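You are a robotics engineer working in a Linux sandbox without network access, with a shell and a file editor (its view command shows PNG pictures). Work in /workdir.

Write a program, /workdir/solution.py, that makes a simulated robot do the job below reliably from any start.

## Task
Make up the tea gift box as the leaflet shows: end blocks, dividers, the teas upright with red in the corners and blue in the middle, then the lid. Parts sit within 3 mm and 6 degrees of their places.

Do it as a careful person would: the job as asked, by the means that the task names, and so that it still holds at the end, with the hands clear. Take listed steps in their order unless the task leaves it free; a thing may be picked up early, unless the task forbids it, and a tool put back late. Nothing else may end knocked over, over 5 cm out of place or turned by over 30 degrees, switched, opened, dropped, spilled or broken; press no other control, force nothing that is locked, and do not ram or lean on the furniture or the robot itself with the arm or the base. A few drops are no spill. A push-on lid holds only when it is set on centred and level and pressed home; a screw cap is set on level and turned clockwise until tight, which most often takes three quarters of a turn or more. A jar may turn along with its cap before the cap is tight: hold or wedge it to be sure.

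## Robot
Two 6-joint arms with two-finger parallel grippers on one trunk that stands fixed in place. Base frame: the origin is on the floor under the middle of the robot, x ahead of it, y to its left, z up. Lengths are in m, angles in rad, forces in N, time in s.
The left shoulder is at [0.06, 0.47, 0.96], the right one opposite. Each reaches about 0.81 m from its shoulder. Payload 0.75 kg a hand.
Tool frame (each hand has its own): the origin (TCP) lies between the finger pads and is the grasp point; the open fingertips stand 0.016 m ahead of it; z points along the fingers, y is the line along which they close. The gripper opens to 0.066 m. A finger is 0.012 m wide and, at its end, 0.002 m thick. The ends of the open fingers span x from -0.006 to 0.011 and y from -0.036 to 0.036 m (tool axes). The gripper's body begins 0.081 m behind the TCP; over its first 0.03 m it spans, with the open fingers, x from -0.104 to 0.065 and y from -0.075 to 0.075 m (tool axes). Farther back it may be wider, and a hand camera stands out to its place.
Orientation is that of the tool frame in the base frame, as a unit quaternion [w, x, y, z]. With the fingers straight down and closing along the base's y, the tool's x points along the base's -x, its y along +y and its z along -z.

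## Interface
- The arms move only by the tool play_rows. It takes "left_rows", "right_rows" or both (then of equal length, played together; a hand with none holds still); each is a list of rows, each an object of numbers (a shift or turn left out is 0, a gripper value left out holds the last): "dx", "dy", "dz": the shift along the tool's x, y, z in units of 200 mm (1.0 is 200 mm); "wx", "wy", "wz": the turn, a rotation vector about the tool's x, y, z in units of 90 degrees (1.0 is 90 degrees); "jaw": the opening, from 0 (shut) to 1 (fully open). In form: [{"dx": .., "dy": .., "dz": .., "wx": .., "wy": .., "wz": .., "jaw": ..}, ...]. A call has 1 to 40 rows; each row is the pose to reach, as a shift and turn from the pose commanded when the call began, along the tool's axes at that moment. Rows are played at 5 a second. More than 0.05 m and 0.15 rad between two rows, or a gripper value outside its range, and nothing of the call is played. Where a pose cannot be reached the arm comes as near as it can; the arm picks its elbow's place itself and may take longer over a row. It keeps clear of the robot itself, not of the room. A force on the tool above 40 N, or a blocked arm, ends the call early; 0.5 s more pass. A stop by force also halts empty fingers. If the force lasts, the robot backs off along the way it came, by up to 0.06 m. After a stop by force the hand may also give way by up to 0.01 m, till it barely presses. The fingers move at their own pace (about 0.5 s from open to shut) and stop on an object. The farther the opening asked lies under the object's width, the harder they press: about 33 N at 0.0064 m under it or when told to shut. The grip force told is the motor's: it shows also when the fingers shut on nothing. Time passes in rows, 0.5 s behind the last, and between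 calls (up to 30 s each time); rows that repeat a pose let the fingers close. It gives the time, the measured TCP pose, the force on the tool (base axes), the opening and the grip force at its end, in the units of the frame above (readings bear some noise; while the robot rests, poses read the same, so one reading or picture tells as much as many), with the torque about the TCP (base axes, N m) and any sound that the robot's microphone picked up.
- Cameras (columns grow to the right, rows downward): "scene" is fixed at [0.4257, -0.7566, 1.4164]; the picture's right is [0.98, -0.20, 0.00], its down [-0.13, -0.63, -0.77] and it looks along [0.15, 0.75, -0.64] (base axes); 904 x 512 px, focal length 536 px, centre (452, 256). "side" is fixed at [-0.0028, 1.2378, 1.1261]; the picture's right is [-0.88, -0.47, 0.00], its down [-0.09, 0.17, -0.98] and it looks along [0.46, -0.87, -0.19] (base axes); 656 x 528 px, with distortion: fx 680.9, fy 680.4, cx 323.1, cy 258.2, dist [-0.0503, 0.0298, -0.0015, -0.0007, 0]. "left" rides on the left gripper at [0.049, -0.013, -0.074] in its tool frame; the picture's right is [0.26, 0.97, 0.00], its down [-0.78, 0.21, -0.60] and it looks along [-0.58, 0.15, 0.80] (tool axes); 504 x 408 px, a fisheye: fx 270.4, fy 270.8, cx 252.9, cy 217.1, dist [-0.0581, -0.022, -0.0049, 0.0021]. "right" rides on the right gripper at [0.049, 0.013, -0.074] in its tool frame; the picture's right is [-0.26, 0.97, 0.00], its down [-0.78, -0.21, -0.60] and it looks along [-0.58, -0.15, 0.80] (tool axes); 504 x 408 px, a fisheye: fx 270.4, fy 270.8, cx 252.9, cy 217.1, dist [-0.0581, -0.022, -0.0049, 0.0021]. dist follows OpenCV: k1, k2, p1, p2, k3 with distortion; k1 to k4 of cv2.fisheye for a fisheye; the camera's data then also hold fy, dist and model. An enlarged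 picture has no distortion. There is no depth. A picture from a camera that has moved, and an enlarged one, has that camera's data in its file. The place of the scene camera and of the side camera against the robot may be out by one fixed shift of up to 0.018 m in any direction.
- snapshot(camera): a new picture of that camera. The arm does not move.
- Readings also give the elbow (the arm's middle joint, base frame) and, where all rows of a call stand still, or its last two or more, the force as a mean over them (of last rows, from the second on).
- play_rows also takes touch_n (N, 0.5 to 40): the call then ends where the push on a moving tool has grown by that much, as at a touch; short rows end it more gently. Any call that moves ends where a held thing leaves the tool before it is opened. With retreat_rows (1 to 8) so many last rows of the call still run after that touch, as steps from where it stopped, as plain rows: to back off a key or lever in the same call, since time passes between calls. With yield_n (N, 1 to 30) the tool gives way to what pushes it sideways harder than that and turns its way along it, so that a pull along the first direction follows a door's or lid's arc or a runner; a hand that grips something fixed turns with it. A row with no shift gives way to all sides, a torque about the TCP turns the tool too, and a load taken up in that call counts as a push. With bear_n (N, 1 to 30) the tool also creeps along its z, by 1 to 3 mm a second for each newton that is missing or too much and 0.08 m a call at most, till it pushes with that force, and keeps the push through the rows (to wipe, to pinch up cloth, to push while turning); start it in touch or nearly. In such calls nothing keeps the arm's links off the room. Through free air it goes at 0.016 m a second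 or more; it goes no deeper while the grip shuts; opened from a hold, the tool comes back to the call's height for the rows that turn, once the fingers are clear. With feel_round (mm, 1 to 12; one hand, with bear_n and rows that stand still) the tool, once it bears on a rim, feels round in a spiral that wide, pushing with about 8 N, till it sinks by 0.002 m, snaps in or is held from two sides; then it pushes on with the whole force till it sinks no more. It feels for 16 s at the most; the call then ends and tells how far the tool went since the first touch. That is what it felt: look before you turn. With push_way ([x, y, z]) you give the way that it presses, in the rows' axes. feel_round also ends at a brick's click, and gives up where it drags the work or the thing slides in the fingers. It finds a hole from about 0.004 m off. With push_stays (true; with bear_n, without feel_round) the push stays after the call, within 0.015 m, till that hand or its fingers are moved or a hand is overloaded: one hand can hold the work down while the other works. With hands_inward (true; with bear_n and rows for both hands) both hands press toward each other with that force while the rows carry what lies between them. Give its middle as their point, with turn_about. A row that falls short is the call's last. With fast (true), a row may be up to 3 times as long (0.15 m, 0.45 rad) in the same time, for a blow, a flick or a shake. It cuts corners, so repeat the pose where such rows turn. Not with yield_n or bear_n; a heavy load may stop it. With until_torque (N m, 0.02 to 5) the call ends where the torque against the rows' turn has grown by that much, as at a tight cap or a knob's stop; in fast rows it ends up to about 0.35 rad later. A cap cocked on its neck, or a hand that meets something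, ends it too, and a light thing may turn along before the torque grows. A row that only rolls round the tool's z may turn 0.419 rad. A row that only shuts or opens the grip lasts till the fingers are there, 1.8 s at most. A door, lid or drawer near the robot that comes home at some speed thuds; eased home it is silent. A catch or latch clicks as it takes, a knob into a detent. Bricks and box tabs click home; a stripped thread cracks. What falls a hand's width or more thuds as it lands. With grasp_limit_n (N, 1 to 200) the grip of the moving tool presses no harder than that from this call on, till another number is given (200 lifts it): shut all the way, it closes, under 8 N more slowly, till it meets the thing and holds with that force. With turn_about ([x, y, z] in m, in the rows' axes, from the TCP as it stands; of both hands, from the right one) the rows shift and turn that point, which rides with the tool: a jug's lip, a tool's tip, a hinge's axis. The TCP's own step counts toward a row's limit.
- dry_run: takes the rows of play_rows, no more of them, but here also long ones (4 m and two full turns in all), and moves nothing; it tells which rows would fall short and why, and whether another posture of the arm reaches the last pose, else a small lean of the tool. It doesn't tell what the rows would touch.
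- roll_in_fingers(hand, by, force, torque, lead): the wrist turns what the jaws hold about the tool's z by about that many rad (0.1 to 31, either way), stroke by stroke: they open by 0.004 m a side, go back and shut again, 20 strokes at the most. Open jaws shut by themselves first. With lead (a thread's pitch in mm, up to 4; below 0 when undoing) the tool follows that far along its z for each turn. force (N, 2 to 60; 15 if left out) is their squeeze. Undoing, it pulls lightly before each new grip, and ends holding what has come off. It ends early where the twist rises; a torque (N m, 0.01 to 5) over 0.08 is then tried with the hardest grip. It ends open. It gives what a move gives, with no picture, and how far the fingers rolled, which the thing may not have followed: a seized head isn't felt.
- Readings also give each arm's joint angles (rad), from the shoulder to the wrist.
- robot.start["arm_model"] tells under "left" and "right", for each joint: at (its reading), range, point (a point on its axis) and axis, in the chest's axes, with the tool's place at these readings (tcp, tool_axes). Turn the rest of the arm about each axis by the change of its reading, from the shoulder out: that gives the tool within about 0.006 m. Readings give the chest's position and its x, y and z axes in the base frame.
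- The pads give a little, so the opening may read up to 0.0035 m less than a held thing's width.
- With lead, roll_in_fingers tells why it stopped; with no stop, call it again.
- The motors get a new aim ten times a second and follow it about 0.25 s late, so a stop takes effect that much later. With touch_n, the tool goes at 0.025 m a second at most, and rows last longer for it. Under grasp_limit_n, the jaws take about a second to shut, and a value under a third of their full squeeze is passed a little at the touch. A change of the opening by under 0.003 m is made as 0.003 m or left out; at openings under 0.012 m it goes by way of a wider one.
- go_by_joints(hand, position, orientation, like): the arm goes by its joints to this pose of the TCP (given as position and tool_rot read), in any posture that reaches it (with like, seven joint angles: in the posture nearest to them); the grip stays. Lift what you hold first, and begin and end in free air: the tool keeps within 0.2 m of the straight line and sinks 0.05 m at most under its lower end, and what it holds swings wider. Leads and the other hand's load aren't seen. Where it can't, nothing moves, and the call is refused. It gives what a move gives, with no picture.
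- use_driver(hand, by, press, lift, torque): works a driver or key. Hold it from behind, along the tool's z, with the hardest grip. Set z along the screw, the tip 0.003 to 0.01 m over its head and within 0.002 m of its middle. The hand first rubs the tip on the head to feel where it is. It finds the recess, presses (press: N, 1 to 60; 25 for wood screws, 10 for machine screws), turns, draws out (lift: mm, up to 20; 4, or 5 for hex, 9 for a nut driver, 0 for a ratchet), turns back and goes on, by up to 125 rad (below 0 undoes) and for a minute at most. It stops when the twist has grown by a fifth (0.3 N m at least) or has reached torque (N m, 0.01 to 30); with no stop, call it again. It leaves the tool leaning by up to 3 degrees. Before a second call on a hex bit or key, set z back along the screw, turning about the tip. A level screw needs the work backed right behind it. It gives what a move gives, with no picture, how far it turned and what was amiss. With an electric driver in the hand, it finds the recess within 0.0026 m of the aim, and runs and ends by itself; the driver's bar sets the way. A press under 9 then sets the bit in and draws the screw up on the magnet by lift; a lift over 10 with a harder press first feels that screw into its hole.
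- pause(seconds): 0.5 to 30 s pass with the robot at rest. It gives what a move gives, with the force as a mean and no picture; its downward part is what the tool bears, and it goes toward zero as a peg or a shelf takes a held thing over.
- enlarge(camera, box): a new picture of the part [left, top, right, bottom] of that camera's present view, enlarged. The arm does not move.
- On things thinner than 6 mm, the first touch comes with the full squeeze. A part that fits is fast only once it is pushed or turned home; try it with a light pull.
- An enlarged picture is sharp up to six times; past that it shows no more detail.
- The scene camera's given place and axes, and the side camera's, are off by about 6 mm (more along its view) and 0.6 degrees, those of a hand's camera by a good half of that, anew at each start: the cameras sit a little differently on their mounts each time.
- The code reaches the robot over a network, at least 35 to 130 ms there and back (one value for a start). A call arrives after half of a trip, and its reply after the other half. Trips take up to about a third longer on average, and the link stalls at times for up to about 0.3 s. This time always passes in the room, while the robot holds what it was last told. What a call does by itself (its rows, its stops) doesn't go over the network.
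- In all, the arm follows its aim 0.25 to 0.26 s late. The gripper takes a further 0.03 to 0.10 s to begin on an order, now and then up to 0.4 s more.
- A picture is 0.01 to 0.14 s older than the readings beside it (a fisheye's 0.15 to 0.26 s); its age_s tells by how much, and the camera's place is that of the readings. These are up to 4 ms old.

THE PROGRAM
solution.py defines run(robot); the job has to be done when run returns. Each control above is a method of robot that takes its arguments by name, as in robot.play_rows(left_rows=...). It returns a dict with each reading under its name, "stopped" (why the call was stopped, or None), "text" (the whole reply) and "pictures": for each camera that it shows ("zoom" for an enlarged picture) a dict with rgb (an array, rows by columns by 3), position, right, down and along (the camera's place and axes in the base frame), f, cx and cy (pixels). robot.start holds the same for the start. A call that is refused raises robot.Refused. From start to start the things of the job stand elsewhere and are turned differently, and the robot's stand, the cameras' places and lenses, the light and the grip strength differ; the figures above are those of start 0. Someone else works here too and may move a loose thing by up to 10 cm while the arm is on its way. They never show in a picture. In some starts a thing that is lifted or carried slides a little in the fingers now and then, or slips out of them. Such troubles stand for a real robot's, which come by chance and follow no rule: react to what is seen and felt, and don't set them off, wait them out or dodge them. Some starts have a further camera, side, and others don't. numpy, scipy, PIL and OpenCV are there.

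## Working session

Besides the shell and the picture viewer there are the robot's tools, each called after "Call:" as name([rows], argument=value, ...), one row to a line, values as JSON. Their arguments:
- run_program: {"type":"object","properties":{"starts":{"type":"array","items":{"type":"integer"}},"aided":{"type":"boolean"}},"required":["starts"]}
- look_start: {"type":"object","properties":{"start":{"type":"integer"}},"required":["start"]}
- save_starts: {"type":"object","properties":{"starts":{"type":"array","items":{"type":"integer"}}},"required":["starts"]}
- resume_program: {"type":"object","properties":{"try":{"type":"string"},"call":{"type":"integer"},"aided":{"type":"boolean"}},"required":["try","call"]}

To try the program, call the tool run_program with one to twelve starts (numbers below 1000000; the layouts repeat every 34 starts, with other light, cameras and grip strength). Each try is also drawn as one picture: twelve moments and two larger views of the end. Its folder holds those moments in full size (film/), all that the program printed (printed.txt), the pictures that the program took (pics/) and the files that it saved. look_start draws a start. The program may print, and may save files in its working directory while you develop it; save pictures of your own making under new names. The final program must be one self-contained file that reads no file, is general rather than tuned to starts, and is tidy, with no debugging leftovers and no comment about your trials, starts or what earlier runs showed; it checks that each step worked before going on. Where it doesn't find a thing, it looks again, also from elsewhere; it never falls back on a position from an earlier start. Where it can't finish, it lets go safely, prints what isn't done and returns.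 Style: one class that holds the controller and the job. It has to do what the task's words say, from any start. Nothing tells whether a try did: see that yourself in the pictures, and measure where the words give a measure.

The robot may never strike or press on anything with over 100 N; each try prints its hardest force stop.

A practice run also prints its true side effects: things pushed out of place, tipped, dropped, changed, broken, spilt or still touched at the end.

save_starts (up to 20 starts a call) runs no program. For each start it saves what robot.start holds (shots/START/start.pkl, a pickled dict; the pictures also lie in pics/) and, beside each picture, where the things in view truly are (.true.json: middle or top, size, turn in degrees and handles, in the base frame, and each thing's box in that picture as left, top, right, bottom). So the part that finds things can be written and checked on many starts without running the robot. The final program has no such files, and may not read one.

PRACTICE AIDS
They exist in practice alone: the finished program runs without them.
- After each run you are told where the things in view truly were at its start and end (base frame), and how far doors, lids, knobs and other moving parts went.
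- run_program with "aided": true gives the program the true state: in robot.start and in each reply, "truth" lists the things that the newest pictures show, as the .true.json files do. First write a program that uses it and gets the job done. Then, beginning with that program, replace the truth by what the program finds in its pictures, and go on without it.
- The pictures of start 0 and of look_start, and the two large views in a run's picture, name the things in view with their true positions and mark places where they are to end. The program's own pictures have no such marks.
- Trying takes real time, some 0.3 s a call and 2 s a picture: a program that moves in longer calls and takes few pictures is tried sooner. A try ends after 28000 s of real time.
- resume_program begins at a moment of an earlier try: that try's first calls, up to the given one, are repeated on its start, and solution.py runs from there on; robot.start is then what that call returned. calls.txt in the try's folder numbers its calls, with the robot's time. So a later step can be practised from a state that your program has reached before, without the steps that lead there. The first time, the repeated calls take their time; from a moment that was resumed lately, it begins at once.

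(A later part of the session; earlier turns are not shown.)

```bash
cd /workdir && sed -n 774,1210p solution.py
```

```text
class TeaBoxJob:
    """Makes up the tea gift box, and holds the controller that it is done with.

    All that is known of the arms' errors and of the things' places is kept in one Kalman filter. Its
    nodes are poses on a parent (the stand, an arm's link, a hand, the box); the hands' cameras feed it.
    """

    def __init__(self, robot):
        self.robot, self.reply = robot, robot.start
        self.rng = np.random.default_rng(0)
        self.cov, self.nodes, self.things = np.zeros((0, 0)), [], []
        self.stand = self.add_node(None, shift(z=-BENCH_HEIGHT), (0, 0, 12, 0.3, 0.3, 0))
        self.arms = [self.make_arm('left', 1), self.make_arm('right', -1)]
        self.eye = Bag(name='scene', mount=np.eye(4), gains=None, hand=self.add_node(
            self.stand, camera_pose(robot.start['pictures']['scene']), (12, 12, 15, 0.6, 0.6, 0.6)))
        for kind, count in COUNTS.items():
            for _ in range(count):
                self.add_thing(kind, None, np.eye(4), np.zeros(6)).lost = True
        self.box, self.rack, self.leaflet = (self.of_kind(kind)[0] for kind in ('box', 'rack', 'leaflet'))
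        self.rack.form = FULL_RACK
        self.bench, self.move, self.setbacks, self.drift = None, None, 0, np.zeros(2)
        self.filled = [None] * len(PLACES)

    # ------------------------------------------------------------ what is known

    @staticmethod
    def variances(sigmas):
        return np.diag((np.array(sigmas) * np.repeat([MM, DEG], 3)) ** 2)

    def add_node(self, parent, local, sigmas):
        """sigmas: the doubt along and about its own axes, in millimetres and degrees."""
        node = Bag(at=slice(len(self.cov), len(self.cov) + 6), parent=parent, pose=local, rates=np.eye(6))
        self.cov = block_diag(self.cov, self.variances(sigmas))
        self.nodes.append(node)
        return node

    def make_arm(self, name, side):
        arm = Bag(name=name, side=side, shoulder=shift(0.06, 0.47 * side, 0.96), offsets=np.zeros(6),
                  gains=None, opening=JAW_SPAN, command=None, q=None, parked=False, rising=np.zeros(6, bool),
                  lag=np.zeros((2, 6)))
        arm.base = self.add_node(self.stand, arm.shoulder, (3, 3, 3, 0.4, 0.4, 0.4))
        arm.links = self.add_node(arm.base, np.eye(4), np.zeros(6))
        self.cov[arm.links.at, arm.links.at] = np.diag((np.array([1.5, 0.8, 0.8, 4.5, 2, 3.5]) * DEG) ** 2)
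        arm.wrist = self.add_node(arm.links, np.eye(4), (2, 2, 2, 0.4, 0.4, 0.4))
        arm.hand = self.add_node(arm.wrist, np.eye(4), np.zeros(6))
        read = self.read_pose(arm)
        arm.mount = arm.given_mount = inv(read) @ camera_pose(self.robot.start['pictures'][name])
        self.set_joints(arm, read)
        return arm

    def read_pose(self, arm):
        w, x, y, z = self.reply[arm.name + '_tool_rot']
        return pose(Rotation.from_quat([x, y, z, w]).as_matrix(), self.reply[arm.name + '_position'])

    def set_joints(self, arm, read):
        """Takes in a read tool pose. The hand's own small error is forgotten as the arm moves."""
        q = arm_joints(inv(arm.shoulder) @ read)
        kept = 0.0 if arm.q is None else math.exp(-np.abs(q - arm.q).sum() / 0.6)
        arm.q, at = q, arm.hand.at
        arm.links.pose, arm.links.rates = arm_pose(q + arm.offsets)
        arm.hand.pose = twist(kept * untwist(arm.hand.pose))
        self.cov[at] *= kept
        self.cov[:, at] *= kept
        self.cov[at, at] += (1.005 - kept ** 2) * self.variances((0.7, 0.7, 0.7, 0.22, 0.22, 0.22))

    def where(self, node):
        return np.eye(4) if node is None else self.where(node.parent) @ node.pose

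    def rates(self, node):
        """How the node twists, in its own frame, with the filter's state."""
        if node is None:
            return np.zeros((6, len(self.cov)))
        rates = adjoint(inv(node.pose)) @ self.rates(node.parent)
        rates[:, node.at] += node.rates
        return rates

    def relative(self, thing, node):
        """A thing's pose in the frame of a node, and how it twists there with the filter's state."""
        T = inv(self.where(node)) @ self.where(thing)
        return T, self.rates(thing) - adjoint(inv(T)) @ self.rates(node)

    def attach(self, thing, parent):
        thing.pose, rates = self.relative(thing, parent)
        thing.parent = parent
        self.cov[thing.at] = rates @ self.cov
        self.cov[:, thing.at] = self.cov @ rates.T

    def turn_frame(self, thing, turn):
        """Turns a thing's own frame about its axis."""
        thing.pose, rates = thing.pose @ turn, adjoint(inv(turn))
        self.cov[thing.at] = rates @ self.cov[thing.at]
        self.cov[:, thing.at] = self.cov[:, thing.at] @ rates.T

    def put(self, thing, parent, local, sigmas):
        """Forgets all about where a thing was."""
        thing.parent, thing.pose = parent, local
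        self.cov[thing.at] = self.cov[:, thing.at] = 0
        self.cov[thing.at, thing.at] = self.variances(sigmas)

    def add_thing(self, kind, parent, local, sigmas):
        thing = self.add_node(parent, local, sigmas)
        vars(thing).update(kind=kind, form=SHAPES[kind], lost=False, sides_known=True)
        self.things.append(thing)
        return thing

    def of_kind(self, *kinds):
        return [thing for thing in self.things if thing.kind in kinds]

    def on_bench(self):
        return [thing for thing in self.things if thing.parent is None and not thing.lost]

    def correct(self, change):
        for node in self.nodes:
            if change[node.at].any():
                node.pose = node.pose @ twist(change[node.at])
        for arm in self.arms:
            arm.offsets = arm.offsets + change[arm.links.at]
            arm.links.pose, arm.links.rates = arm_pose(arm.q + arm.offsets)

    def surprise(self, arm, thing, fit):
        """The squared number of standard deviations by which a fit differs from what was expected."""
        T, rates = self.relative(thing, arm.hand)
        off = untwist(inv(fit.pose) @ inv(arm.mount) @ T)
        return off @ np.linalg.solve(np.eye(6) + fit.information @ rates @ self.cov @ rates.T, fit.information @ off)

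    def fuse(self, arm, thing, fit):
        """Takes a fit of a thing in this arm's picture into the filter."""
        change = np.zeros(len(self.cov))
        for _ in range(4):
            T, rates = self.relative(thing, arm.hand)
            off = untwist(inv(fit.pose) @ inv(arm.mount) @ T) - rates @ change
            shared = self.cov @ rates.T
            gain = shared @ np.linalg.inv(np.eye(6) + fit.information @ rates @ shared)
            step = gain @ (fit.pull - fit.information @ off) - change
            self.correct(step)
            change += step
            if np.abs(step).max() < 3 * MM:
                break
        self.cov -= gain @ fit.information @ shared.T
        self.cov = (self.cov + self.cov.T) / 2

    # ------------------------------------------------------------ looking

    def settle(self):
        """A picture is a little older than its readings, so the arms have to be at rest for it."""
        self.take_reply(self.robot.pause(seconds=0.5))

    def photograph(self, arm):
        tall = self.move and self.move.thing.kind in DIVIDERS
        return self.robot.enlarge(camera=arm.name, box=TALL_PICTURE if tall else PICTURE)['pictures']['zoom']

    def enter(self, arm, picture):
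        """Makes the filter's arm stand as it did for this picture."""
        self.set_joints(arm, camera_pose(picture) @ inv(arm.given_mount))
        return view_of(picture, arm.gains)

    def overview(self, point, radius):
        """The scene camera's view of a ball round a point.

        Its pose is let drift, so that it tells little more than how things stand to each other.
        """
        eye, whole = self.eye, self.robot.start['pictures']['scene']
        x, y, z = apply(inv(self.camera(eye)), point)
        size, half = np.array(whole['rgb'].shape[1::-1]), radius / z * whole['f']
        middle = np.clip(np.array([x, y]) / z * whole['f'] + (whole['cx'], whole['cy']), half, size - half)
        box = np.clip([middle - half, middle + half], 0, size).round().astype(int)
        picture = self.robot.enlarge(camera='scene', box=box.ravel().tolist())['pictures']['zoom']
        if eye.gains is None:
            eye.gains = white_balance([picture])
        self.cov[eye.hand.at, eye.hand.at] += self.variances((1, 1, 2, 0.05, 0.05, 0.15))
        return view_of(picture, eye.gains)

    def camera(self, arm):
        return self.where(arm.hand) @ arm.mount

    def calibrate_camera(self, arm, pictures):
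        """Measures the camera's colour cast, and its place on the hand from the open fingers."""
        arm.gains = white_balance(pictures)
        view = view_of(dict(pictures[0], rgb=np.median([picture['rgb'] for picture in pictures], 0)), arm.gains)
        fingers = (fingers_shape(arm.opening, DARK), inv(arm.given_mount) @ PINCH)
        carry = adjoint(inv(fingers[1]))
        spread = carry @ self.variances((5, 5, 5, 0.25, 0.25, 0.25)) @ carry.T
        fit = max((match(view, fingers, [], spread, self.rng) for _ in range(4)), key=lambda fit: fit.support)
        arm.mount = PINCH @ inv(fit.pose)
        return fit.support > 0.8

    def robot_parts(self, arm):
        """The shapes and poses of the parts of the robot that this arm's camera, or the scene camera, may see."""
        if arm is not self.eye:
            return [(fingers_shape(arm.opening), self.where(arm.hand) @ PINCH)]
        parts = []
        for arm in self.arms:
            waist, shoulder, elbow = (arm.q + arm.offsets)[:3]
            upper = self.where(arm.base) @ pose(rot_z(waist) @ rot_y(shoulder + BEND))
            parts += self.robot_parts(arm) + [(GRIPPER, self.where(arm.hand)), (LINK, upper),
                                              (LINK, upper @ pose(rot_y(elbow - BEND), (0, 0, UPPER_ARM)))]
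        return parts

    def scene(self, arm, without=()):
        """The items that this arm's camera has before it."""
        back = inv(self.camera(arm))
        things = [(thing.form, self.where(thing)) for thing in self.things if not thing.lost and thing not in without]
        return [(form, back @ T) for form, T in self.robot_parts(arm) + things]

    def freedom(self, thing, share):
        """The covariance of the twist by which a thing may have shifted unnoticed; share is how disturbed it is.

        A held part pivots in the fingers long before it shifts in any other way.
        """
        if thing.parent is None:
            return share ** 2 * self.variances((3, 3, 0, 0, 0, 3))
        if thing.parent in self.things:
            return share ** 2 * self.variances((1.0, 1.0, 0.3, 0.3, 0.3, 0.8))
        carry, rare = adjoint(inv(thing.pose) @ PINCH), min(share, 1.0)
        sigmas = (2, 0.3 * rare, 2.5 * rare, 1.2 * rare, 5, 2 if len(thing.form.drums) else 0.5 * rare)
        return share ** 2 * carry @ self.variances(sigmas) @ carry.T

    def loosen(self, thing, share):
        self.cov[thing.at, thing.at] += self.freedom(thing, share)

    def fit_thing(self, arm, view, thing, guess=None, form=None, slack=0.3):
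        """Fits a thing near where it is expected, or near a guess of its pose and form."""
        T, rates = self.relative(thing, arm.hand)
        spread = rates @ self.cov @ rates.T + self.freedom(thing, slack) + self.variances([0.05] * 6)
        if guess is not None:
            T, rows = inv(self.where(arm.hand)) @ guess, [0, 1, 5]
            spread += self.variances((30, 30, 0, 0, 0, 30))
            seen = spread[np.ix_(rows, rows)] + self.variances((5, 5, 0, 0, 0, 6))[np.ix_(rows, rows)]
            spread -= spread[:, rows] @ np.linalg.solve(seen, spread[rows])
        others = self.scene(arm, [thing] + [other for other in self.things if other.parent is thing])
        others += [(other.form, inv(arm.mount) @ T @ other.pose) for other in self.things
                   if other.parent is thing and not other.lost]
        return match(view, (form or thing.form, inv(arm.mount) @ T), others, spread, self.rng)

    @staticmethod
    def convincing(thing, fit, least):
        """Enough of the edges and of the colour have to be borne out; with nearly all edges, less colour will do."""
        printed = thing.kind in ('rack', 'leaflet') + DIVIDERS
        colour = 0.18 * (thing.kind in TEAS) if fit.support > 0.9 and fit.share > 3.5 else 0.42
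        return fit.support > least - 0.12 * printed and fit.cover >= colour

    def check(self, arm, view, thing):
        """Follows a thing in a picture: True if it is there, False if not, None if that can't be told."""
        if thing.kind in DIVIDERS and self.filled[MIDDLE]:
            return None
        best = None
        for slack in (0.3, 1.2) + (2.5,) * (thing not in self.filled):
            fit = self.fit_thing(arm, view, thing, slack=slack)
            if fit is None or fit.share < (0.55 if slack < 1 and thing in self.filled else 1.0):
                break
            if best is None or fit.support > best.support + 0.06:
                best, needed = fit, slack
            if self.convincing(thing, best, 0.82):
                break
        if best is None:
            return None
        if not self.convincing(thing, best, 0.7 if needed < 1 else 0.76):
            return False if best.share > 3 and best.support < (0.75 if best.cover < 0.35 else 0.55) else None
        for count in range(6):
            if self.surprise(arm, thing, best) < 25:
                self.loosen(thing, 0.02)
                self.fuse(arm, thing, best)
                thing.lost = False
                return True
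            self.loosen(thing, needed * 1.5 ** count)
            if count > 2 and best.support > 0.9:
                self.cov[arm.hand.at, arm.hand.at] += self.variances((2, 2, 2, 0.6, 0.6, 0.6))
        return None

    def follow(self, arm, view, focus=(), extra=3, sure=()):
        """Checks the things of the focus and the nearest others in view; gives those that were seen.

        One that is missing from the bench is sought nearby, unless it is sure to be there.
        """
        back, seen = inv(self.camera(arm)), []
        middles = [(apply(back @ self.where(thing), thing.form.middle), thing) for thing in self.things
                   if not thing.lost and thing not in focus and thing.kind != 'leaflet']
        near = [(np.linalg.norm(at) / math.sqrt(thing.form.radius), thing) for at, thing in middles
                if at[2] > 0.03 and inside(view, project(view, at), -view.f * thing.form.radius / at[2] / 2)]
        for thing in list(focus) + [thing for _, thing in sorted(near, key=lambda pair: pair[0])]:
            if len(seen) >= len(focus) + extra:
                break
            found = self.check(arm, view, thing)
            if found:
                seen.append(thing)
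            elif found is False and thing.parent is None and thing not in sure:
                if self.detect(arm, view, thing, within=0.16):
                    seen.append(thing)
                elif thing is not self.box and np.linalg.norm(apply(back, thing.pose[:3, 3])) < 0.32:
                    thing.lost = True
        return seen

    def look(self, arm, *focus, extra=2):
        """Looks with a hand's camera, and at the box with the scene camera too; gives what was seen."""
        seen = []
        self.settle()
        if self.box in focus:
            view = self.overview(apply(self.box.pose, (0, 0, 45 * MM)), 0.12)
            order = sorted(focus, key=lambda thing: (thing is not self.box, thing.parent is not self.box))
            seen = [thing for thing in order if self.check(self.eye, view, thing)]
        return seen + self.follow(arm, self.enter(arm, self.photograph(arm)), focus, extra, seen)

    def detections(self, arm, view, thing, within=math.inf):
        """Fits of a thing wherever its outline shows on the bench and nothing else is known to be."""
        def taken(T):
            return any(flat_distance(other.form, other.pose, T[None, :3, 3]) < 2 * MM
                       for other in self.on_bench() if other is not thing)

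        fits, was, camera, hiding = [], self.where(thing), self.camera(arm), self.scene(arm, self.things)
        forms = [SHAPES[thing.kind], LYING[thing.kind]] if self.may_lie(thing) else [thing.form]
        count = 3 + COUNTS[thing.kind]
        for form, guess in [(form, hit) for form in forms for hit in outline_hits(view, camera, form, hiding, count)]:
            guess = turned_like(guess, was, max(form.repeats, 2))
            if np.linalg.norm(guess[:2, 3] - was[:2, 3]) > within or taken(guess):
                continue
            if thing.kind == 'leaflet' and abs(yaw_of(guess)) > 25 * DEG:
                continue
            fit = self.fit_thing(arm, view, thing, guess, form)
            if fit is not None and fit.share > (3 if thing.kind == 'leaflet' else 4) and not taken(camera @ fit.pose):
                if fit.cover > 0.55 or thing.kind == 'block' and fit.support > 0.93 and fit.share > 8:
                    fits.append(fit)
        return [fit for fit in fits if self.convincing(thing, fit, 0.88 - 0.03 * (thing.kind in ('rack', 'leaflet')))]

    def may_lie(self, thing):
        """Once the work has begun, a tea may have fallen over."""
        return thing.kind in TEAS and self.bench is not None

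    @staticmethod
    def merit(fit):
        return fit.support * min(fit.share, 8) ** 0.2

    def adopt(self, arm, thing, fit):
        """Takes a thing to be where a fit has it."""
        T = self.camera(arm) @ fit.pose
        if thing.lost or fit.form is not thing.form or self.surprise(arm, thing, fit) > 25:
            self.put(thing, None, flat(T[0, 3], T[1, 3], yaw_of(T)), (60, 60, 0, 0, 0, 20))
            thing.sides_known = not (thing.kind == 'block' or thing.form is FULL_RACK or self.may_lie(thing))
        thing.form, thing.lost = fit.form, False
        self.fuse(arm, thing, fit)

    def detect(self, arm, view, thing, within=math.inf):
        fits = self.detections(arm, view, thing, within)
        if fits:
            self.adopt(arm, thing, max(fits, key=self.merit))
        return bool(fits)

    def aim_at(self, arm, point, distance, roll=0.0, least_tilt=0):
        """The most upright tool pose in reach that has a point well in the camera's view."""
        apart = np.array(point[:2]) - self.where(arm.base)[:2, 3]
        yaw = math.atan2(apart[1], apart[0])
        tools = np.array([shift(*point[:2], 0.03) @ pointing(yaw, tilt * DEG) @ flat(0, 0, roll, -distance)
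                          for tilt in range(least_tilt, 61, 4)])
        return tools[np.argmin(self.strain(arm, tools) + np.arange(len(tools)) * 0.3)]

    def scan(self, arm, shots):
        """Looks for lost things in pictures.

        The box comes first, as it shows the arm's errors best, and the leaflet before the teas that it depicts.
        """
        for picture in shots:
            if self.detect(arm, self.enter(arm, picture), self.box):
                break
        for picture in shots:
            view = self.enter(arm, picture)
            self.follow(arm, view, extra=20)
            for kind in ('box', 'lid', 'block') + (() if self.leaflet.lost else TEAS):
                for thing in self.of_kind(kind):
                    if thing.lost and not self.detect(arm, view, thing):
                        break
        for thing in self.of_kind('rack', 'leaflet'):
            found = [(fit, picture) for picture in shots if thing.lost
                     for fit in self.detections(arm, self.enter(arm, picture), thing)]
            if found:
                fit, picture = max(found, key=lambda pair: self.merit(pair[0]))
                self.enter(arm, picture)
                self.adopt(arm, thing, fit)
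        self.take_reply(self.reply)

    def survey(self, arm, aims):
        """Takes pictures of these points of the bench and looks for lost things in them."""
        shots = []
        self.make_room(arm)
        for x, y in aims:
            self.travel(arm, self.aim_at(arm, (x, y), 0.33 + 0.4 * max(x - 0.65, 0)))
            self.settle()
            shots.append(self.photograph(arm))
        self.park(arm)
        if arm.gains is None:
            self.calibrate_camera(arm, shots)
        for _ in range(3):
            lost = sum(thing.lost for thing in self.things)
            self.scan(arm, shots)
            if sum(thing.lost for thing in self.things) in (0, lost):
                break

    def inspect(self, thing):
        """Looks closely at a block, the rack or a tea that may have fallen, to learn which way round it is."""
        for roll in (0.0, 0.7, -0.7):
            ways = [(arm, self.aim_at(arm, thing.pose[:2, 3], distance, roll)) for arm in self.free_arms()
                    for distance in (0.11 + thing.form.radius * 0.4, 0.2)]
            arm, tool = min(ways, key=lambda way: self.strain(*way) + 20 * gap(way[1], thing.pose)[0])
            self.hover(arm, tool, JAW_SPAN, apply(tool, hand_points(JAW_SPAN))[:, 2].min() - CLEAR)
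            self.settle()
            view = self.enter(arm, self.photograph(arm))
            if self.may_lie(thing):
                self.detect(arm, view, thing, within=0.05)
            if thing not in self.follow(arm, view, [thing]):
                continue
            evidence = self.side_evidence(arm, view, thing)
            if abs(evidence) > 1:
                self.turn_frame(thing, flat(0, 0, math.pi * (evidence < 0)))
                thing.sides_known = True
                return
        thing.lost = True
        raise Setback(f'it is not seen which way round the {thing.kind} stands')

    def side_evidence(self, arm, view, thing):
        """Over 1 if a block's grooves, the rack's long dividers or a tea's top are where they are taken to be."""
        if thing.kind in TEAS and not thing.form.upright:
            return math.inf
        (spots, step), marks = MARKS[thing.kind], []
        for turn in (0, math.pi):
            T = inv(self.camera(arm)) @ thing.pose @ flat(0, 0, turn)
            notch, *rim = (lookup(view.levels, project(view, apply(T, (spots + np.multiply(k, step)) * MM)))
                           for k in (0, -1, 1))
            marks.append(np.abs(notch - np.mean(rim, 0)).mean() + 0.1)
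        return math.log(marks[0] / marks[1], 1.7)

    def split_rack(self):
        """From here on the dividers are things of their own."""
        self.rack.form = SHAPES['rack']
        for kind, at in RACK_PLACES:
            self.add_thing(kind, self.rack, shift(*at), (2, 0.4, 0.5, 1.5, 0.3, 0.4))

    # ------------------------------------------------------------ moving the arms

    def joints_for(self, arm, tools):
```

```bash
cd /workdir && sed -n 1206,1545p solution.py
```

```text
            self.add_thing(kind, self.rack, shift(*at), (2, 0.4, 0.5, 1.5, 0.3, 0.4))

    # ------------------------------------------------------------ moving the arms

    def joints_for(self, arm, tools):
        """The joint readings at which the hand truly has these poses."""
        return arm_joints(inv(self.where(arm.base)) @ tools @ inv(arm.wrist.pose @ arm.hand.pose)) - arm.offsets

    def strain(self, arm, tools, weight=1.0):
        """What it costs the arm to hold the hand at these poses: it is least exact when stretched."""
        q = self.joints_for(arm, tools)
        awkward = (np.maximum(1.4 - q[..., 2], 0) / 0.5) ** 2 + (q[..., 3] / 0.9) ** 2 + (q[..., 5] / 2.7) ** 4
        return weight * awkward + UNREACHABLE * ((q < JOINT_LOW) | (q > JOINT_HIGH)).any(-1)

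    def take_reply(self, reply):
        self.reply = reply
        for arm in self.arms:
            self.set_joints(arm, self.read_pose(arm))
            arm.opening = reply[arm.name + '_opening']

    def send(self, arm, aims, opening, **options):
        """Plays rows that lead through these commanded poses; False if the call was stopped."""
        poses = [arm.command]
        for aim in aims:
            last, (distance, angle) = poses[-1], gap(poses[-1], aim)
            count = int(max(distance / 0.046, angle / 0.14)) + 1
            poses += [between(last, aim, (k + 1) / count) for k in range(count)]
        jaw = {} if opening is None else {'jaw': min(max(opening / JAW_SPAN, 0.0), 1.0)}
        for first in range(1, len(poses), 40):
            steps = [untwist(inv(arm.command) @ T) / np.repeat([0.2, math.pi / 2], 3) for T in poses[first:first + 40]]
            rows = [dict(zip(('dx', 'dy', 'dz', 'wx', 'wy', 'wz'), step.tolist()), **jaw) for step in steps]
            self.take_reply(self.robot.play_rows(**{arm.name + '_rows': rows}, **options))
            arm.command = poses[first + len(rows) - 1]
            if self.reply['stopped']:
                return False
        return True

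    def send_joints(self, arm, aim):
        """Commands joint angles outright, which lands more exactly than rows; False if it was stopped."""
        goal = arm_pose(aim)[0]
        T = arm.shoulder @ goal
        x, y, z, w = Rotation.from_matrix(T[:3, :3]).as_quat().tolist()
        try:
            reply = self.robot.go_by_joints(hand=arm.name, position=T[:3, 3].tolist(), orientation=[w, x, y, z])
        except self.robot.Refused:
            return self.send(arm, [goal], None)
        arm.command = goal
        self.take_reply(reply)
        return not reply['stopped']

    def anchor(self, arm):
        """Where the commanded pose is not known, as after a stop, the arm is told to stay where it is."""
        arm.command = arm_pose(arm.q)[0]
        self.send_joints(arm, np.maximum(arm.q - (usual_lag(arm.q) + arm.lag).mean(0), JOINT_LOW - JOINT_SLACK))

    def play(self, arm, path, learn=0.35, opening=None):
        """Moves through joint readings. Each joint is aimed past by what it lags on its way up or down.

        The lags are learnt from moves through free air.
        """
        if ((path < JOINT_LOW - JOINT_SLACK) | (path > JOINT_HIGH + JOINT_SLACK)).any():
            raise Setback(f'a pose is beyond the {arm.name} arm')
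        stuck, aims, arm.parked = arm.q, [], False
        for q in path:
            moves = np.abs(q - stuck) > 2.5e-3
            arm.rising, stuck = np.where(moves, q > stuck, arm.rising), np.where(moves, q, stuck)
            aims.append(q - np.where(arm.rising, *(usual_lag(q) + arm.lag)))
        if len(aims) == 1 and opening is None:
            arrived = self.send_joints(arm, aims[0])
        else:
            arrived = self.send(arm, [arm_pose(q)[0] for q in aims], opening)
        if not arrived:
            why = self.reply['stopped']
            self.anchor(arm)
            raise Setback(why)
        miss = np.clip(arm.q - path[-1], -0.012, 0.012) * np.where([arm.rising, ~arm.rising], 1, 0.2)
        arm.lag = np.clip(arm.lag + learn * miss, -0.014, 0.014)

    def line(self, arm, goal, step=25 * MM):
        """The joint readings on the straight way to a tool pose."""
        start = self.where(arm.hand)
        distance, angle = gap(start, goal)
        count = int(max(distance / step, angle / 0.12)) + 1
        return self.joints_for(arm, np.array([between(start, goal, (k + 1) / count) for k in range(count)]))

    def glide(self, arm, goal, step=25 * MM, learn=0.35):
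        self.play(arm, self.line(arm, goal, step), learn)

    def lift(self, arm, height):
        """Lifts the hand as straight as its joints allow."""
        path = self.line(arm, lifted(self.where(arm.hand), height))
        self.play(arm, np.clip(path, JOINT_LOW - JOINT_SLACK, JOINT_HIGH + JOINT_SLACK))

    def home_in(self, arm, goal, points, axes, tolerance, tries=5):
        """Comes down to a tool pose, again and again, until these points of the tool are within tolerance.

        Joints that always come the same way lag the same, so each try makes up for the last one's miss.
        """
        end = self.joints_for(arm, goal)
        run = self.joints_for(arm, lifted(goal, 9 * MM)) - end
        run = np.copysign(np.maximum(np.abs(run), 8e-3), run)
        for count in range(tries):
            off = (apply(self.where(arm.hand), points) - apply(goal, points)) @ axes
            if (np.abs(off) < tolerance * (1 + 0.12 * count)).all():
                return
            if count or off[:, 2].min() < 6 * MM:
                self.play(arm, (end + run)[None])
            self.play(arm, end[None], learn=0.6)

    def outer_points(self, arm):
        """Points around the hand and its load, in the tool's frame."""
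        loads = [apply(thing.pose, corners_of(thing.form)) for thing in self.things if thing.parent is arm.hand]
        return np.vstack([hand_points(arm.opening)] + loads)

    def headroom(self, arm, points, q):
        """By how much these points of the hand pass over the parts, the robot's stand and the leaflet."""
        points = apply(self.where(arm.base) @ arm_pose(q + arm.offsets)[0] @ arm.wrist.pose, points)
        room = points[:, 2] - CLEAR - 45 * MM * (points[:, 0] < STAND_FRONT)
        if not self.leaflet.lost:
            room = np.minimum(room, distance_to(self.leaflet.form, self.leaflet.pose, points) - 28 * MM)
        return room.min()

    def rise(self, arm):
        """Lifts the hand straight up until all of it and of its load is over the parts."""
        lowest = apply(self.where(arm.hand), self.outer_points(arm))[:, 2].min()
        if lowest < CLEAR - 8 * MM:
            self.lift(arm, CLEAR - lowest)

    def travel(self, arm, goal, opening=None):
        """Goes to a raised tool pose by the joints, lifting the shoulder wherever the way is not clear."""
        self.rise(arm)
        end, points = self.joints_for(arm, goal), self.outer_points(arm)
        least = min(0, *(self.headroom(arm, points, q) for q in (arm.q, end)))
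        path = np.linspace(arm.q, end, int(np.abs(end - arm.q).max() / 0.1) + 3)[1:]
        for q in path[:-1]:
            while q[1] > JOINT_LOW[1] and self.headroom(arm, points, q) < least:
                q[1] -= 0.01
        path = np.vstack([np.clip(path, JOINT_LOW - JOINT_SLACK, JOINT_HIGH + JOINT_SLACK), end])
        self.play(arm, path, 0.2, opening)

    def park(self, arm):
        if not arm.parked:
            self.travel(arm, shift(0.3, 0.62 * arm.side, 0.27) @ pointing(0.5 * arm.side))
            arm.parked = True

    def make_room(self, arm):
        for other in self.arms:
            if other is not arm:
                self.park(other)

    def free_arms(self):
        return [arm for arm in self.arms if self.move is None or arm is not self.move.arm]

    # ------------------------------------------------------------ planning
    # Costs come in arrays that end in the axes arm, symmetry of the part, grasp.

    def clearance(self, points, without):
        """The least distance from the known things of each set of points."""
        least = points[..., 2].min(-1)
        for thing in self.things:
            if not thing.lost and thing not in without:
                least = np.minimum(least, distance_to(thing.form, self.where(thing), points).min(-1))
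        return least

    def crowding(self, tools, opening, without):
        room = self.clearance(carry_points(tools, hand_points(opening)), without)
        return UNREACHABLE * (room < 2.5 * MM) + (np.maximum(10 * MM - room, 0) / (5 * MM)) ** 2

    def drop_height(self, tools, thing):
        """How far over its place a part has to be let go so that the fingers touch nothing else."""
        heights = np.arange(0, 21, 4) * MM
        points = carry_points(tools, hand_points(GRIPS[thing.kind].width + 6 * MM))
        room = np.array([self.clearance(points + (0, 0, height), [thing]) for height in heights])
        return np.where(room > 1.5 * MM, heights.reshape((-1,) + (1,) * (room.ndim - 1)), 1.0).min(0)

    @staticmethod
    def tools_at(form, poses, grasps):
        return (poses[..., None, :, :] @ symmetries(form))[..., None, :, :] @ grasps

    def plain_tools(self, kind, poses):
        return self.tools_at(SHAPES[kind], poses, GRIPS[kind].tools[GRIPS[kind].plain])

    def hold_costs(self, tools, weight=0.6, lift=CLEAR):
        return np.stack([np.maximum(self.strain(arm, tools, weight), self.strain(arm, lifted(tools, lift), weight))
                         for arm in self.arms], -3)

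    def pick_costs(self, thing, plain=True, without=()):
        """After setbacks these are shaken up, so that the same grasp is not tried again and again."""
        grip = grip_of(thing)
        chosen = grip.plain | (not plain)
        tools = self.tools_at(thing.form, self.where(thing), grip.tools[chosen])
        costs = self.hold_costs(tools) + self.crowding(tools, grip.opening, [thing, *without]) + grip.cost[chosen]
        return costs + self.rng.uniform(0, 1.5 * min(max(self.setbacks - 1, 0), 4), costs.shape)

    def put_costs(self, kind, poses):
        """What it costs to put parts in at these poses; a block goes in at a slant."""
        costs = self.hold_costs(self.plain_tools(kind, poses), GRIPS[kind].weight)
        if kind == 'block':
            square, *slanted = (self.hold_costs(self.plain_tools(kind, poses @ T))
                                for T in (BLOCK_ENTRY, *BLOCK_SLANTS))
            costs = np.max([costs, square, np.minimum(*slanted)], 0)
        return costs

    def place_costs(self, thing, index):
        seat = self.where(self.box) @ PLACES[index][1]
        drop = self.drop_height(self.plain_tools(thing.kind, seat), thing) / MM / (10 if thing.kind in TEAS else 0.5)
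        return self.put_costs(thing.kind, seat) + np.minimum(drop ** 2, UNREACHABLE)

    def spare(self, kind):
        return [thing for thing in self.of_kind(kind) if not thing.lost and thing not in self.filled]

    def free_poses(self, form, count, margin):
        """Random poses at which a shape stands on the part of the bench that is known to be there."""
        poses = np.array([flat(*self.rng.uniform(*self.bench), self.rng.uniform(-math.pi, math.pi))
                          for _ in range(count)])
        corners = carry_points(poses, corners_of(form))[..., :2]
        return poses[((corners > self.bench[0] + margin) & (corners < self.bench[1] - margin)).all((1, 2))]

    def sweeps(self, sites):
        """The poses through which the box is dragged to each site."""
        start = self.box.pose
        return np.array([[between(start, site, t) for t in np.linspace(0, 1, 11)] for site in sites])

    def in_the_way(self, sweeps):
        """The other things on the bench, and for each whether it is in the way of each sweep."""
        things = [thing for thing in self.on_bench() if thing is not self.box]
        room = np.array([flat_distance(self.box.form, sweeps, apply(thing.pose, footprint(thing.form)))
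                         for thing in things])
        return things, (room < np.minimum(room[..., :1] - 2 * MM, 13 * MM)).any(-1)

    def drag_costs(self, sweeps):
        """The cost of each sweep for each arm and pinch of the box's wall."""
        poses = np.concatenate([sweeps, lifted(sweeps[:, [0, -1]], 55 * MM)], 1)
        costs = self.hold_costs(poses[:, :, None] @ WALL_PINCHES, 0.4, 0.0).max(-2)
        return costs + self.crowding(self.box.pose @ WALL_PINCHES, WALL_OPENING, [self.box]) + WALL_COSTS

    def free_spots(self, thing, sweep=()):
        """Poses on the bench at which a part is clear of the others and of the box's way."""
        spots = self.free_poses(thing.form, 700, 0.0)
        obstacles = [(other.form, other.pose) for other in self.on_bench() if other is not thing]
        for form, T in obstacles + [(self.box.form, T) for T in sweep]:
            spots = spots[flat_distance(thing.form, spots, apply(T, footprint(form))) > 24 * MM]
        return spots

    def stages(self, thing, sweep=()):
        """Free spots for a part, and what it costs to bring it there and to pick it up again."""
        spots, grip, picks = self.free_spots(thing, sweep), grip_of(thing), self.pick_costs(thing, False)
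        puts = self.hold_costs(self.tools_at(thing.form, spots, grip.ends @ grip.held))
        way = np.linalg.norm(spots[:, :2, 3] - thing.pose[:2, 3], axis=1)[:, None, None]
        return Bag(spots=spots, picks=picks, puts=puts, there=picks.min(-2) + puts.min(-2) + way + EXTRA_MOVE,
                   again=puts.min(-2)[..., grip.plain] + grip.cost[grip.plain])

    def fetch_costs(self, thing):
        """What it costs to get a part into each plain grasp of each arm, by way of a spot if need be."""
        costs = self.pick_costs(thing).min(-2)
        if thing.parent is None:
            stages = self.stages(thing)
            via = stages.there.min((1, 2), keepdims=True) + stages.again
            costs = np.minimum(costs, via.min(0, initial=UNREACHABLE))
        return np.minimum(costs, costs.min() + 20) if thing.parent is None else costs

    def site_costs(self, sites, places):
        """What it costs to fill these places with the box at each of some sites, and to get it away again."""
        total = self.hold_costs(sites[:, None, None] @ SIDE_PINCHES).min((1, 2, 3))
        for kind in dict.fromkeys(PLACES[index][0] for index in places):
            picks = np.array([self.fetch_costs(thing) for thing in self.spare(kind)])
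            poses = sites[:, None] @ np.array([PLACES[index][1] for index in places if PLACES[index][0] == kind])
            puts = self.put_costs(kind, poses).min(-2)
            pairs = (puts[:, :, None] + picks).min((-2, -1))
            if kind in TEAS:
                total = total + (pairs.min(1).sum(1) + pairs.min(2).sum(1)) / 2
            else:
                both = [np.minimum(np.diagonal(order, 0, 1, 2), 3 * EXTRA_MOVE + order.min((1, 2))[:, None]).sum(1)
                        for order in (pairs, pairs[:, ::-1])]
                total = total + np.minimum(*both)
        return total

    def choose_site(self, places, effort):
        """Where the box is best dragged for these places; None if that is not worth the effort."""
        sites = self.free_poses(self.box.form, 2500, 0.0)
        sweeps = self.sweeps(sites[np.abs(sites[:, 1, 3]) < 0.35])
        things, blocked = self.in_the_way(sweeps)
        costs = [self.stages(thing).there.min(initial=UNREACHABLE) if thing.kind in GRIPS else UNREACHABLE
                 for thing in things] @ blocked
        sweeps, costs = sweeps[costs < UNREACHABLE], costs[costs < UNREACHABLE]
        costs += [sum(np.multiply(gap(sweep[0], sweep[-1]), (4, 0.4))) for sweep in sweeps]
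        costs += self.drag_costs(sweeps).min((1, 2)) + effort
        sites, costs = sweeps[costs < UNREACHABLE, -1], costs[costs < UNREACHABLE]
        best = np.argmin(np.r_[0, costs] + self.site_costs(np.concatenate([[self.box.pose], sites]), places))
        return sites[best - 1] if best else None

    def staging(self, thing, onward=0.0, sweep=()):
        """The best way to set a part down elsewhere, given what each arm and grasp cost from there on."""
        stages, grip, turns = self.stages(thing, sweep), grip_of(thing), symmetries(thing.form)
        later = np.minimum(stages.again + onward, stages.again + 20 + np.min(onward)).min((1, 2), keepdims=True)
        total = stages.there + later
        for best in np.argsort(total, axis=None)[:80]:
            spot, side, grasp = np.unravel_index(best, total.shape)
            target = stages.spots[spot] @ turns[stages.puts[spot, side, :, grasp].argmin()] @ grip.ends[grasp]
            if self.crowding((target @ grip.held[grasp])[None], grip.opening, [thing])[0] < 1:
                return Bag(cost=total[spot, side, grasp], thing=thing, arm=self.arms[side], place=None, target=target,
                           turn=turns[stages.picks[side, :, grasp].argmin()], grasp=grip.tools[grasp],
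                           held=grip.held[grasp])
        return Bag(cost=math.inf, thing=thing)

    def transfer(self, thing, index):
        """The best way to bring a part straight to a place in the box."""
        picks, puts = self.pick_costs(thing), self.place_costs(thing, index)
        total, grip, turns = picks.min(1) + puts.min(1), GRIPS[thing.kind], symmetries(thing.form)
        side, grasp = np.unravel_index(total.argmin(), total.shape)
        return Bag(cost=total.min(), thing=thing, arm=self.arms[side], place=index, onward=puts.min(1),
                   turn=turns[picks[side, :, grasp].argmin()], grasp=grip.tools[grip.plain][grasp],
                   held=grip.held[grip.plain][grasp], target=PLACES[index][1] @ turns[puts[side, :, grasp].argmin()])

    def next_move(self, places):
        """The best next move toward filling one of the first kind of these places."""
        kind = PLACES[places[0]][0]
        moves = [self.transfer(thing, index) for thing in self.spare(kind) for index in places
                 if PLACES[index][0] == kind]
        best = min(moves, key=lambda move: move.cost)
        if best.cost > 2 * EXTRA_MOVE and best.thing.parent is None:
            onward = np.min([move.onward for move in moves], 0)
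            best = min(best, self.staging(best.thing, onward), key=lambda move: move.cost)
        return best if best.cost < UNREACHABLE else self.clearing(best.thing)

    def clearing(self, thing):
        """The move that takes away the part which is most in the way of picking this one."""
        others = [other for other in self.on_bench() if other.kind in GRIPS and other is not thing]
        if not self.pick_costs(thing, False, others).min() < UNREACHABLE <= self.pick_costs(thing, False).min():
            raise Setback(f'no way is found to move the {thing.kind}')
        other = min(others, key=lambda other: self.pick_costs(thing, False, [other]).min()
                    + 20 * gap(other.pose, self.where(thing))[0])
        return self.staging(other, sweep=[self.where(thing)])

    # ------------------------------------------------------------ handling the parts

    def set_jaws(self, arm, opening, **options):
        if not self.send(arm, [arm.command], opening, **options):
            self.anchor(arm)
```

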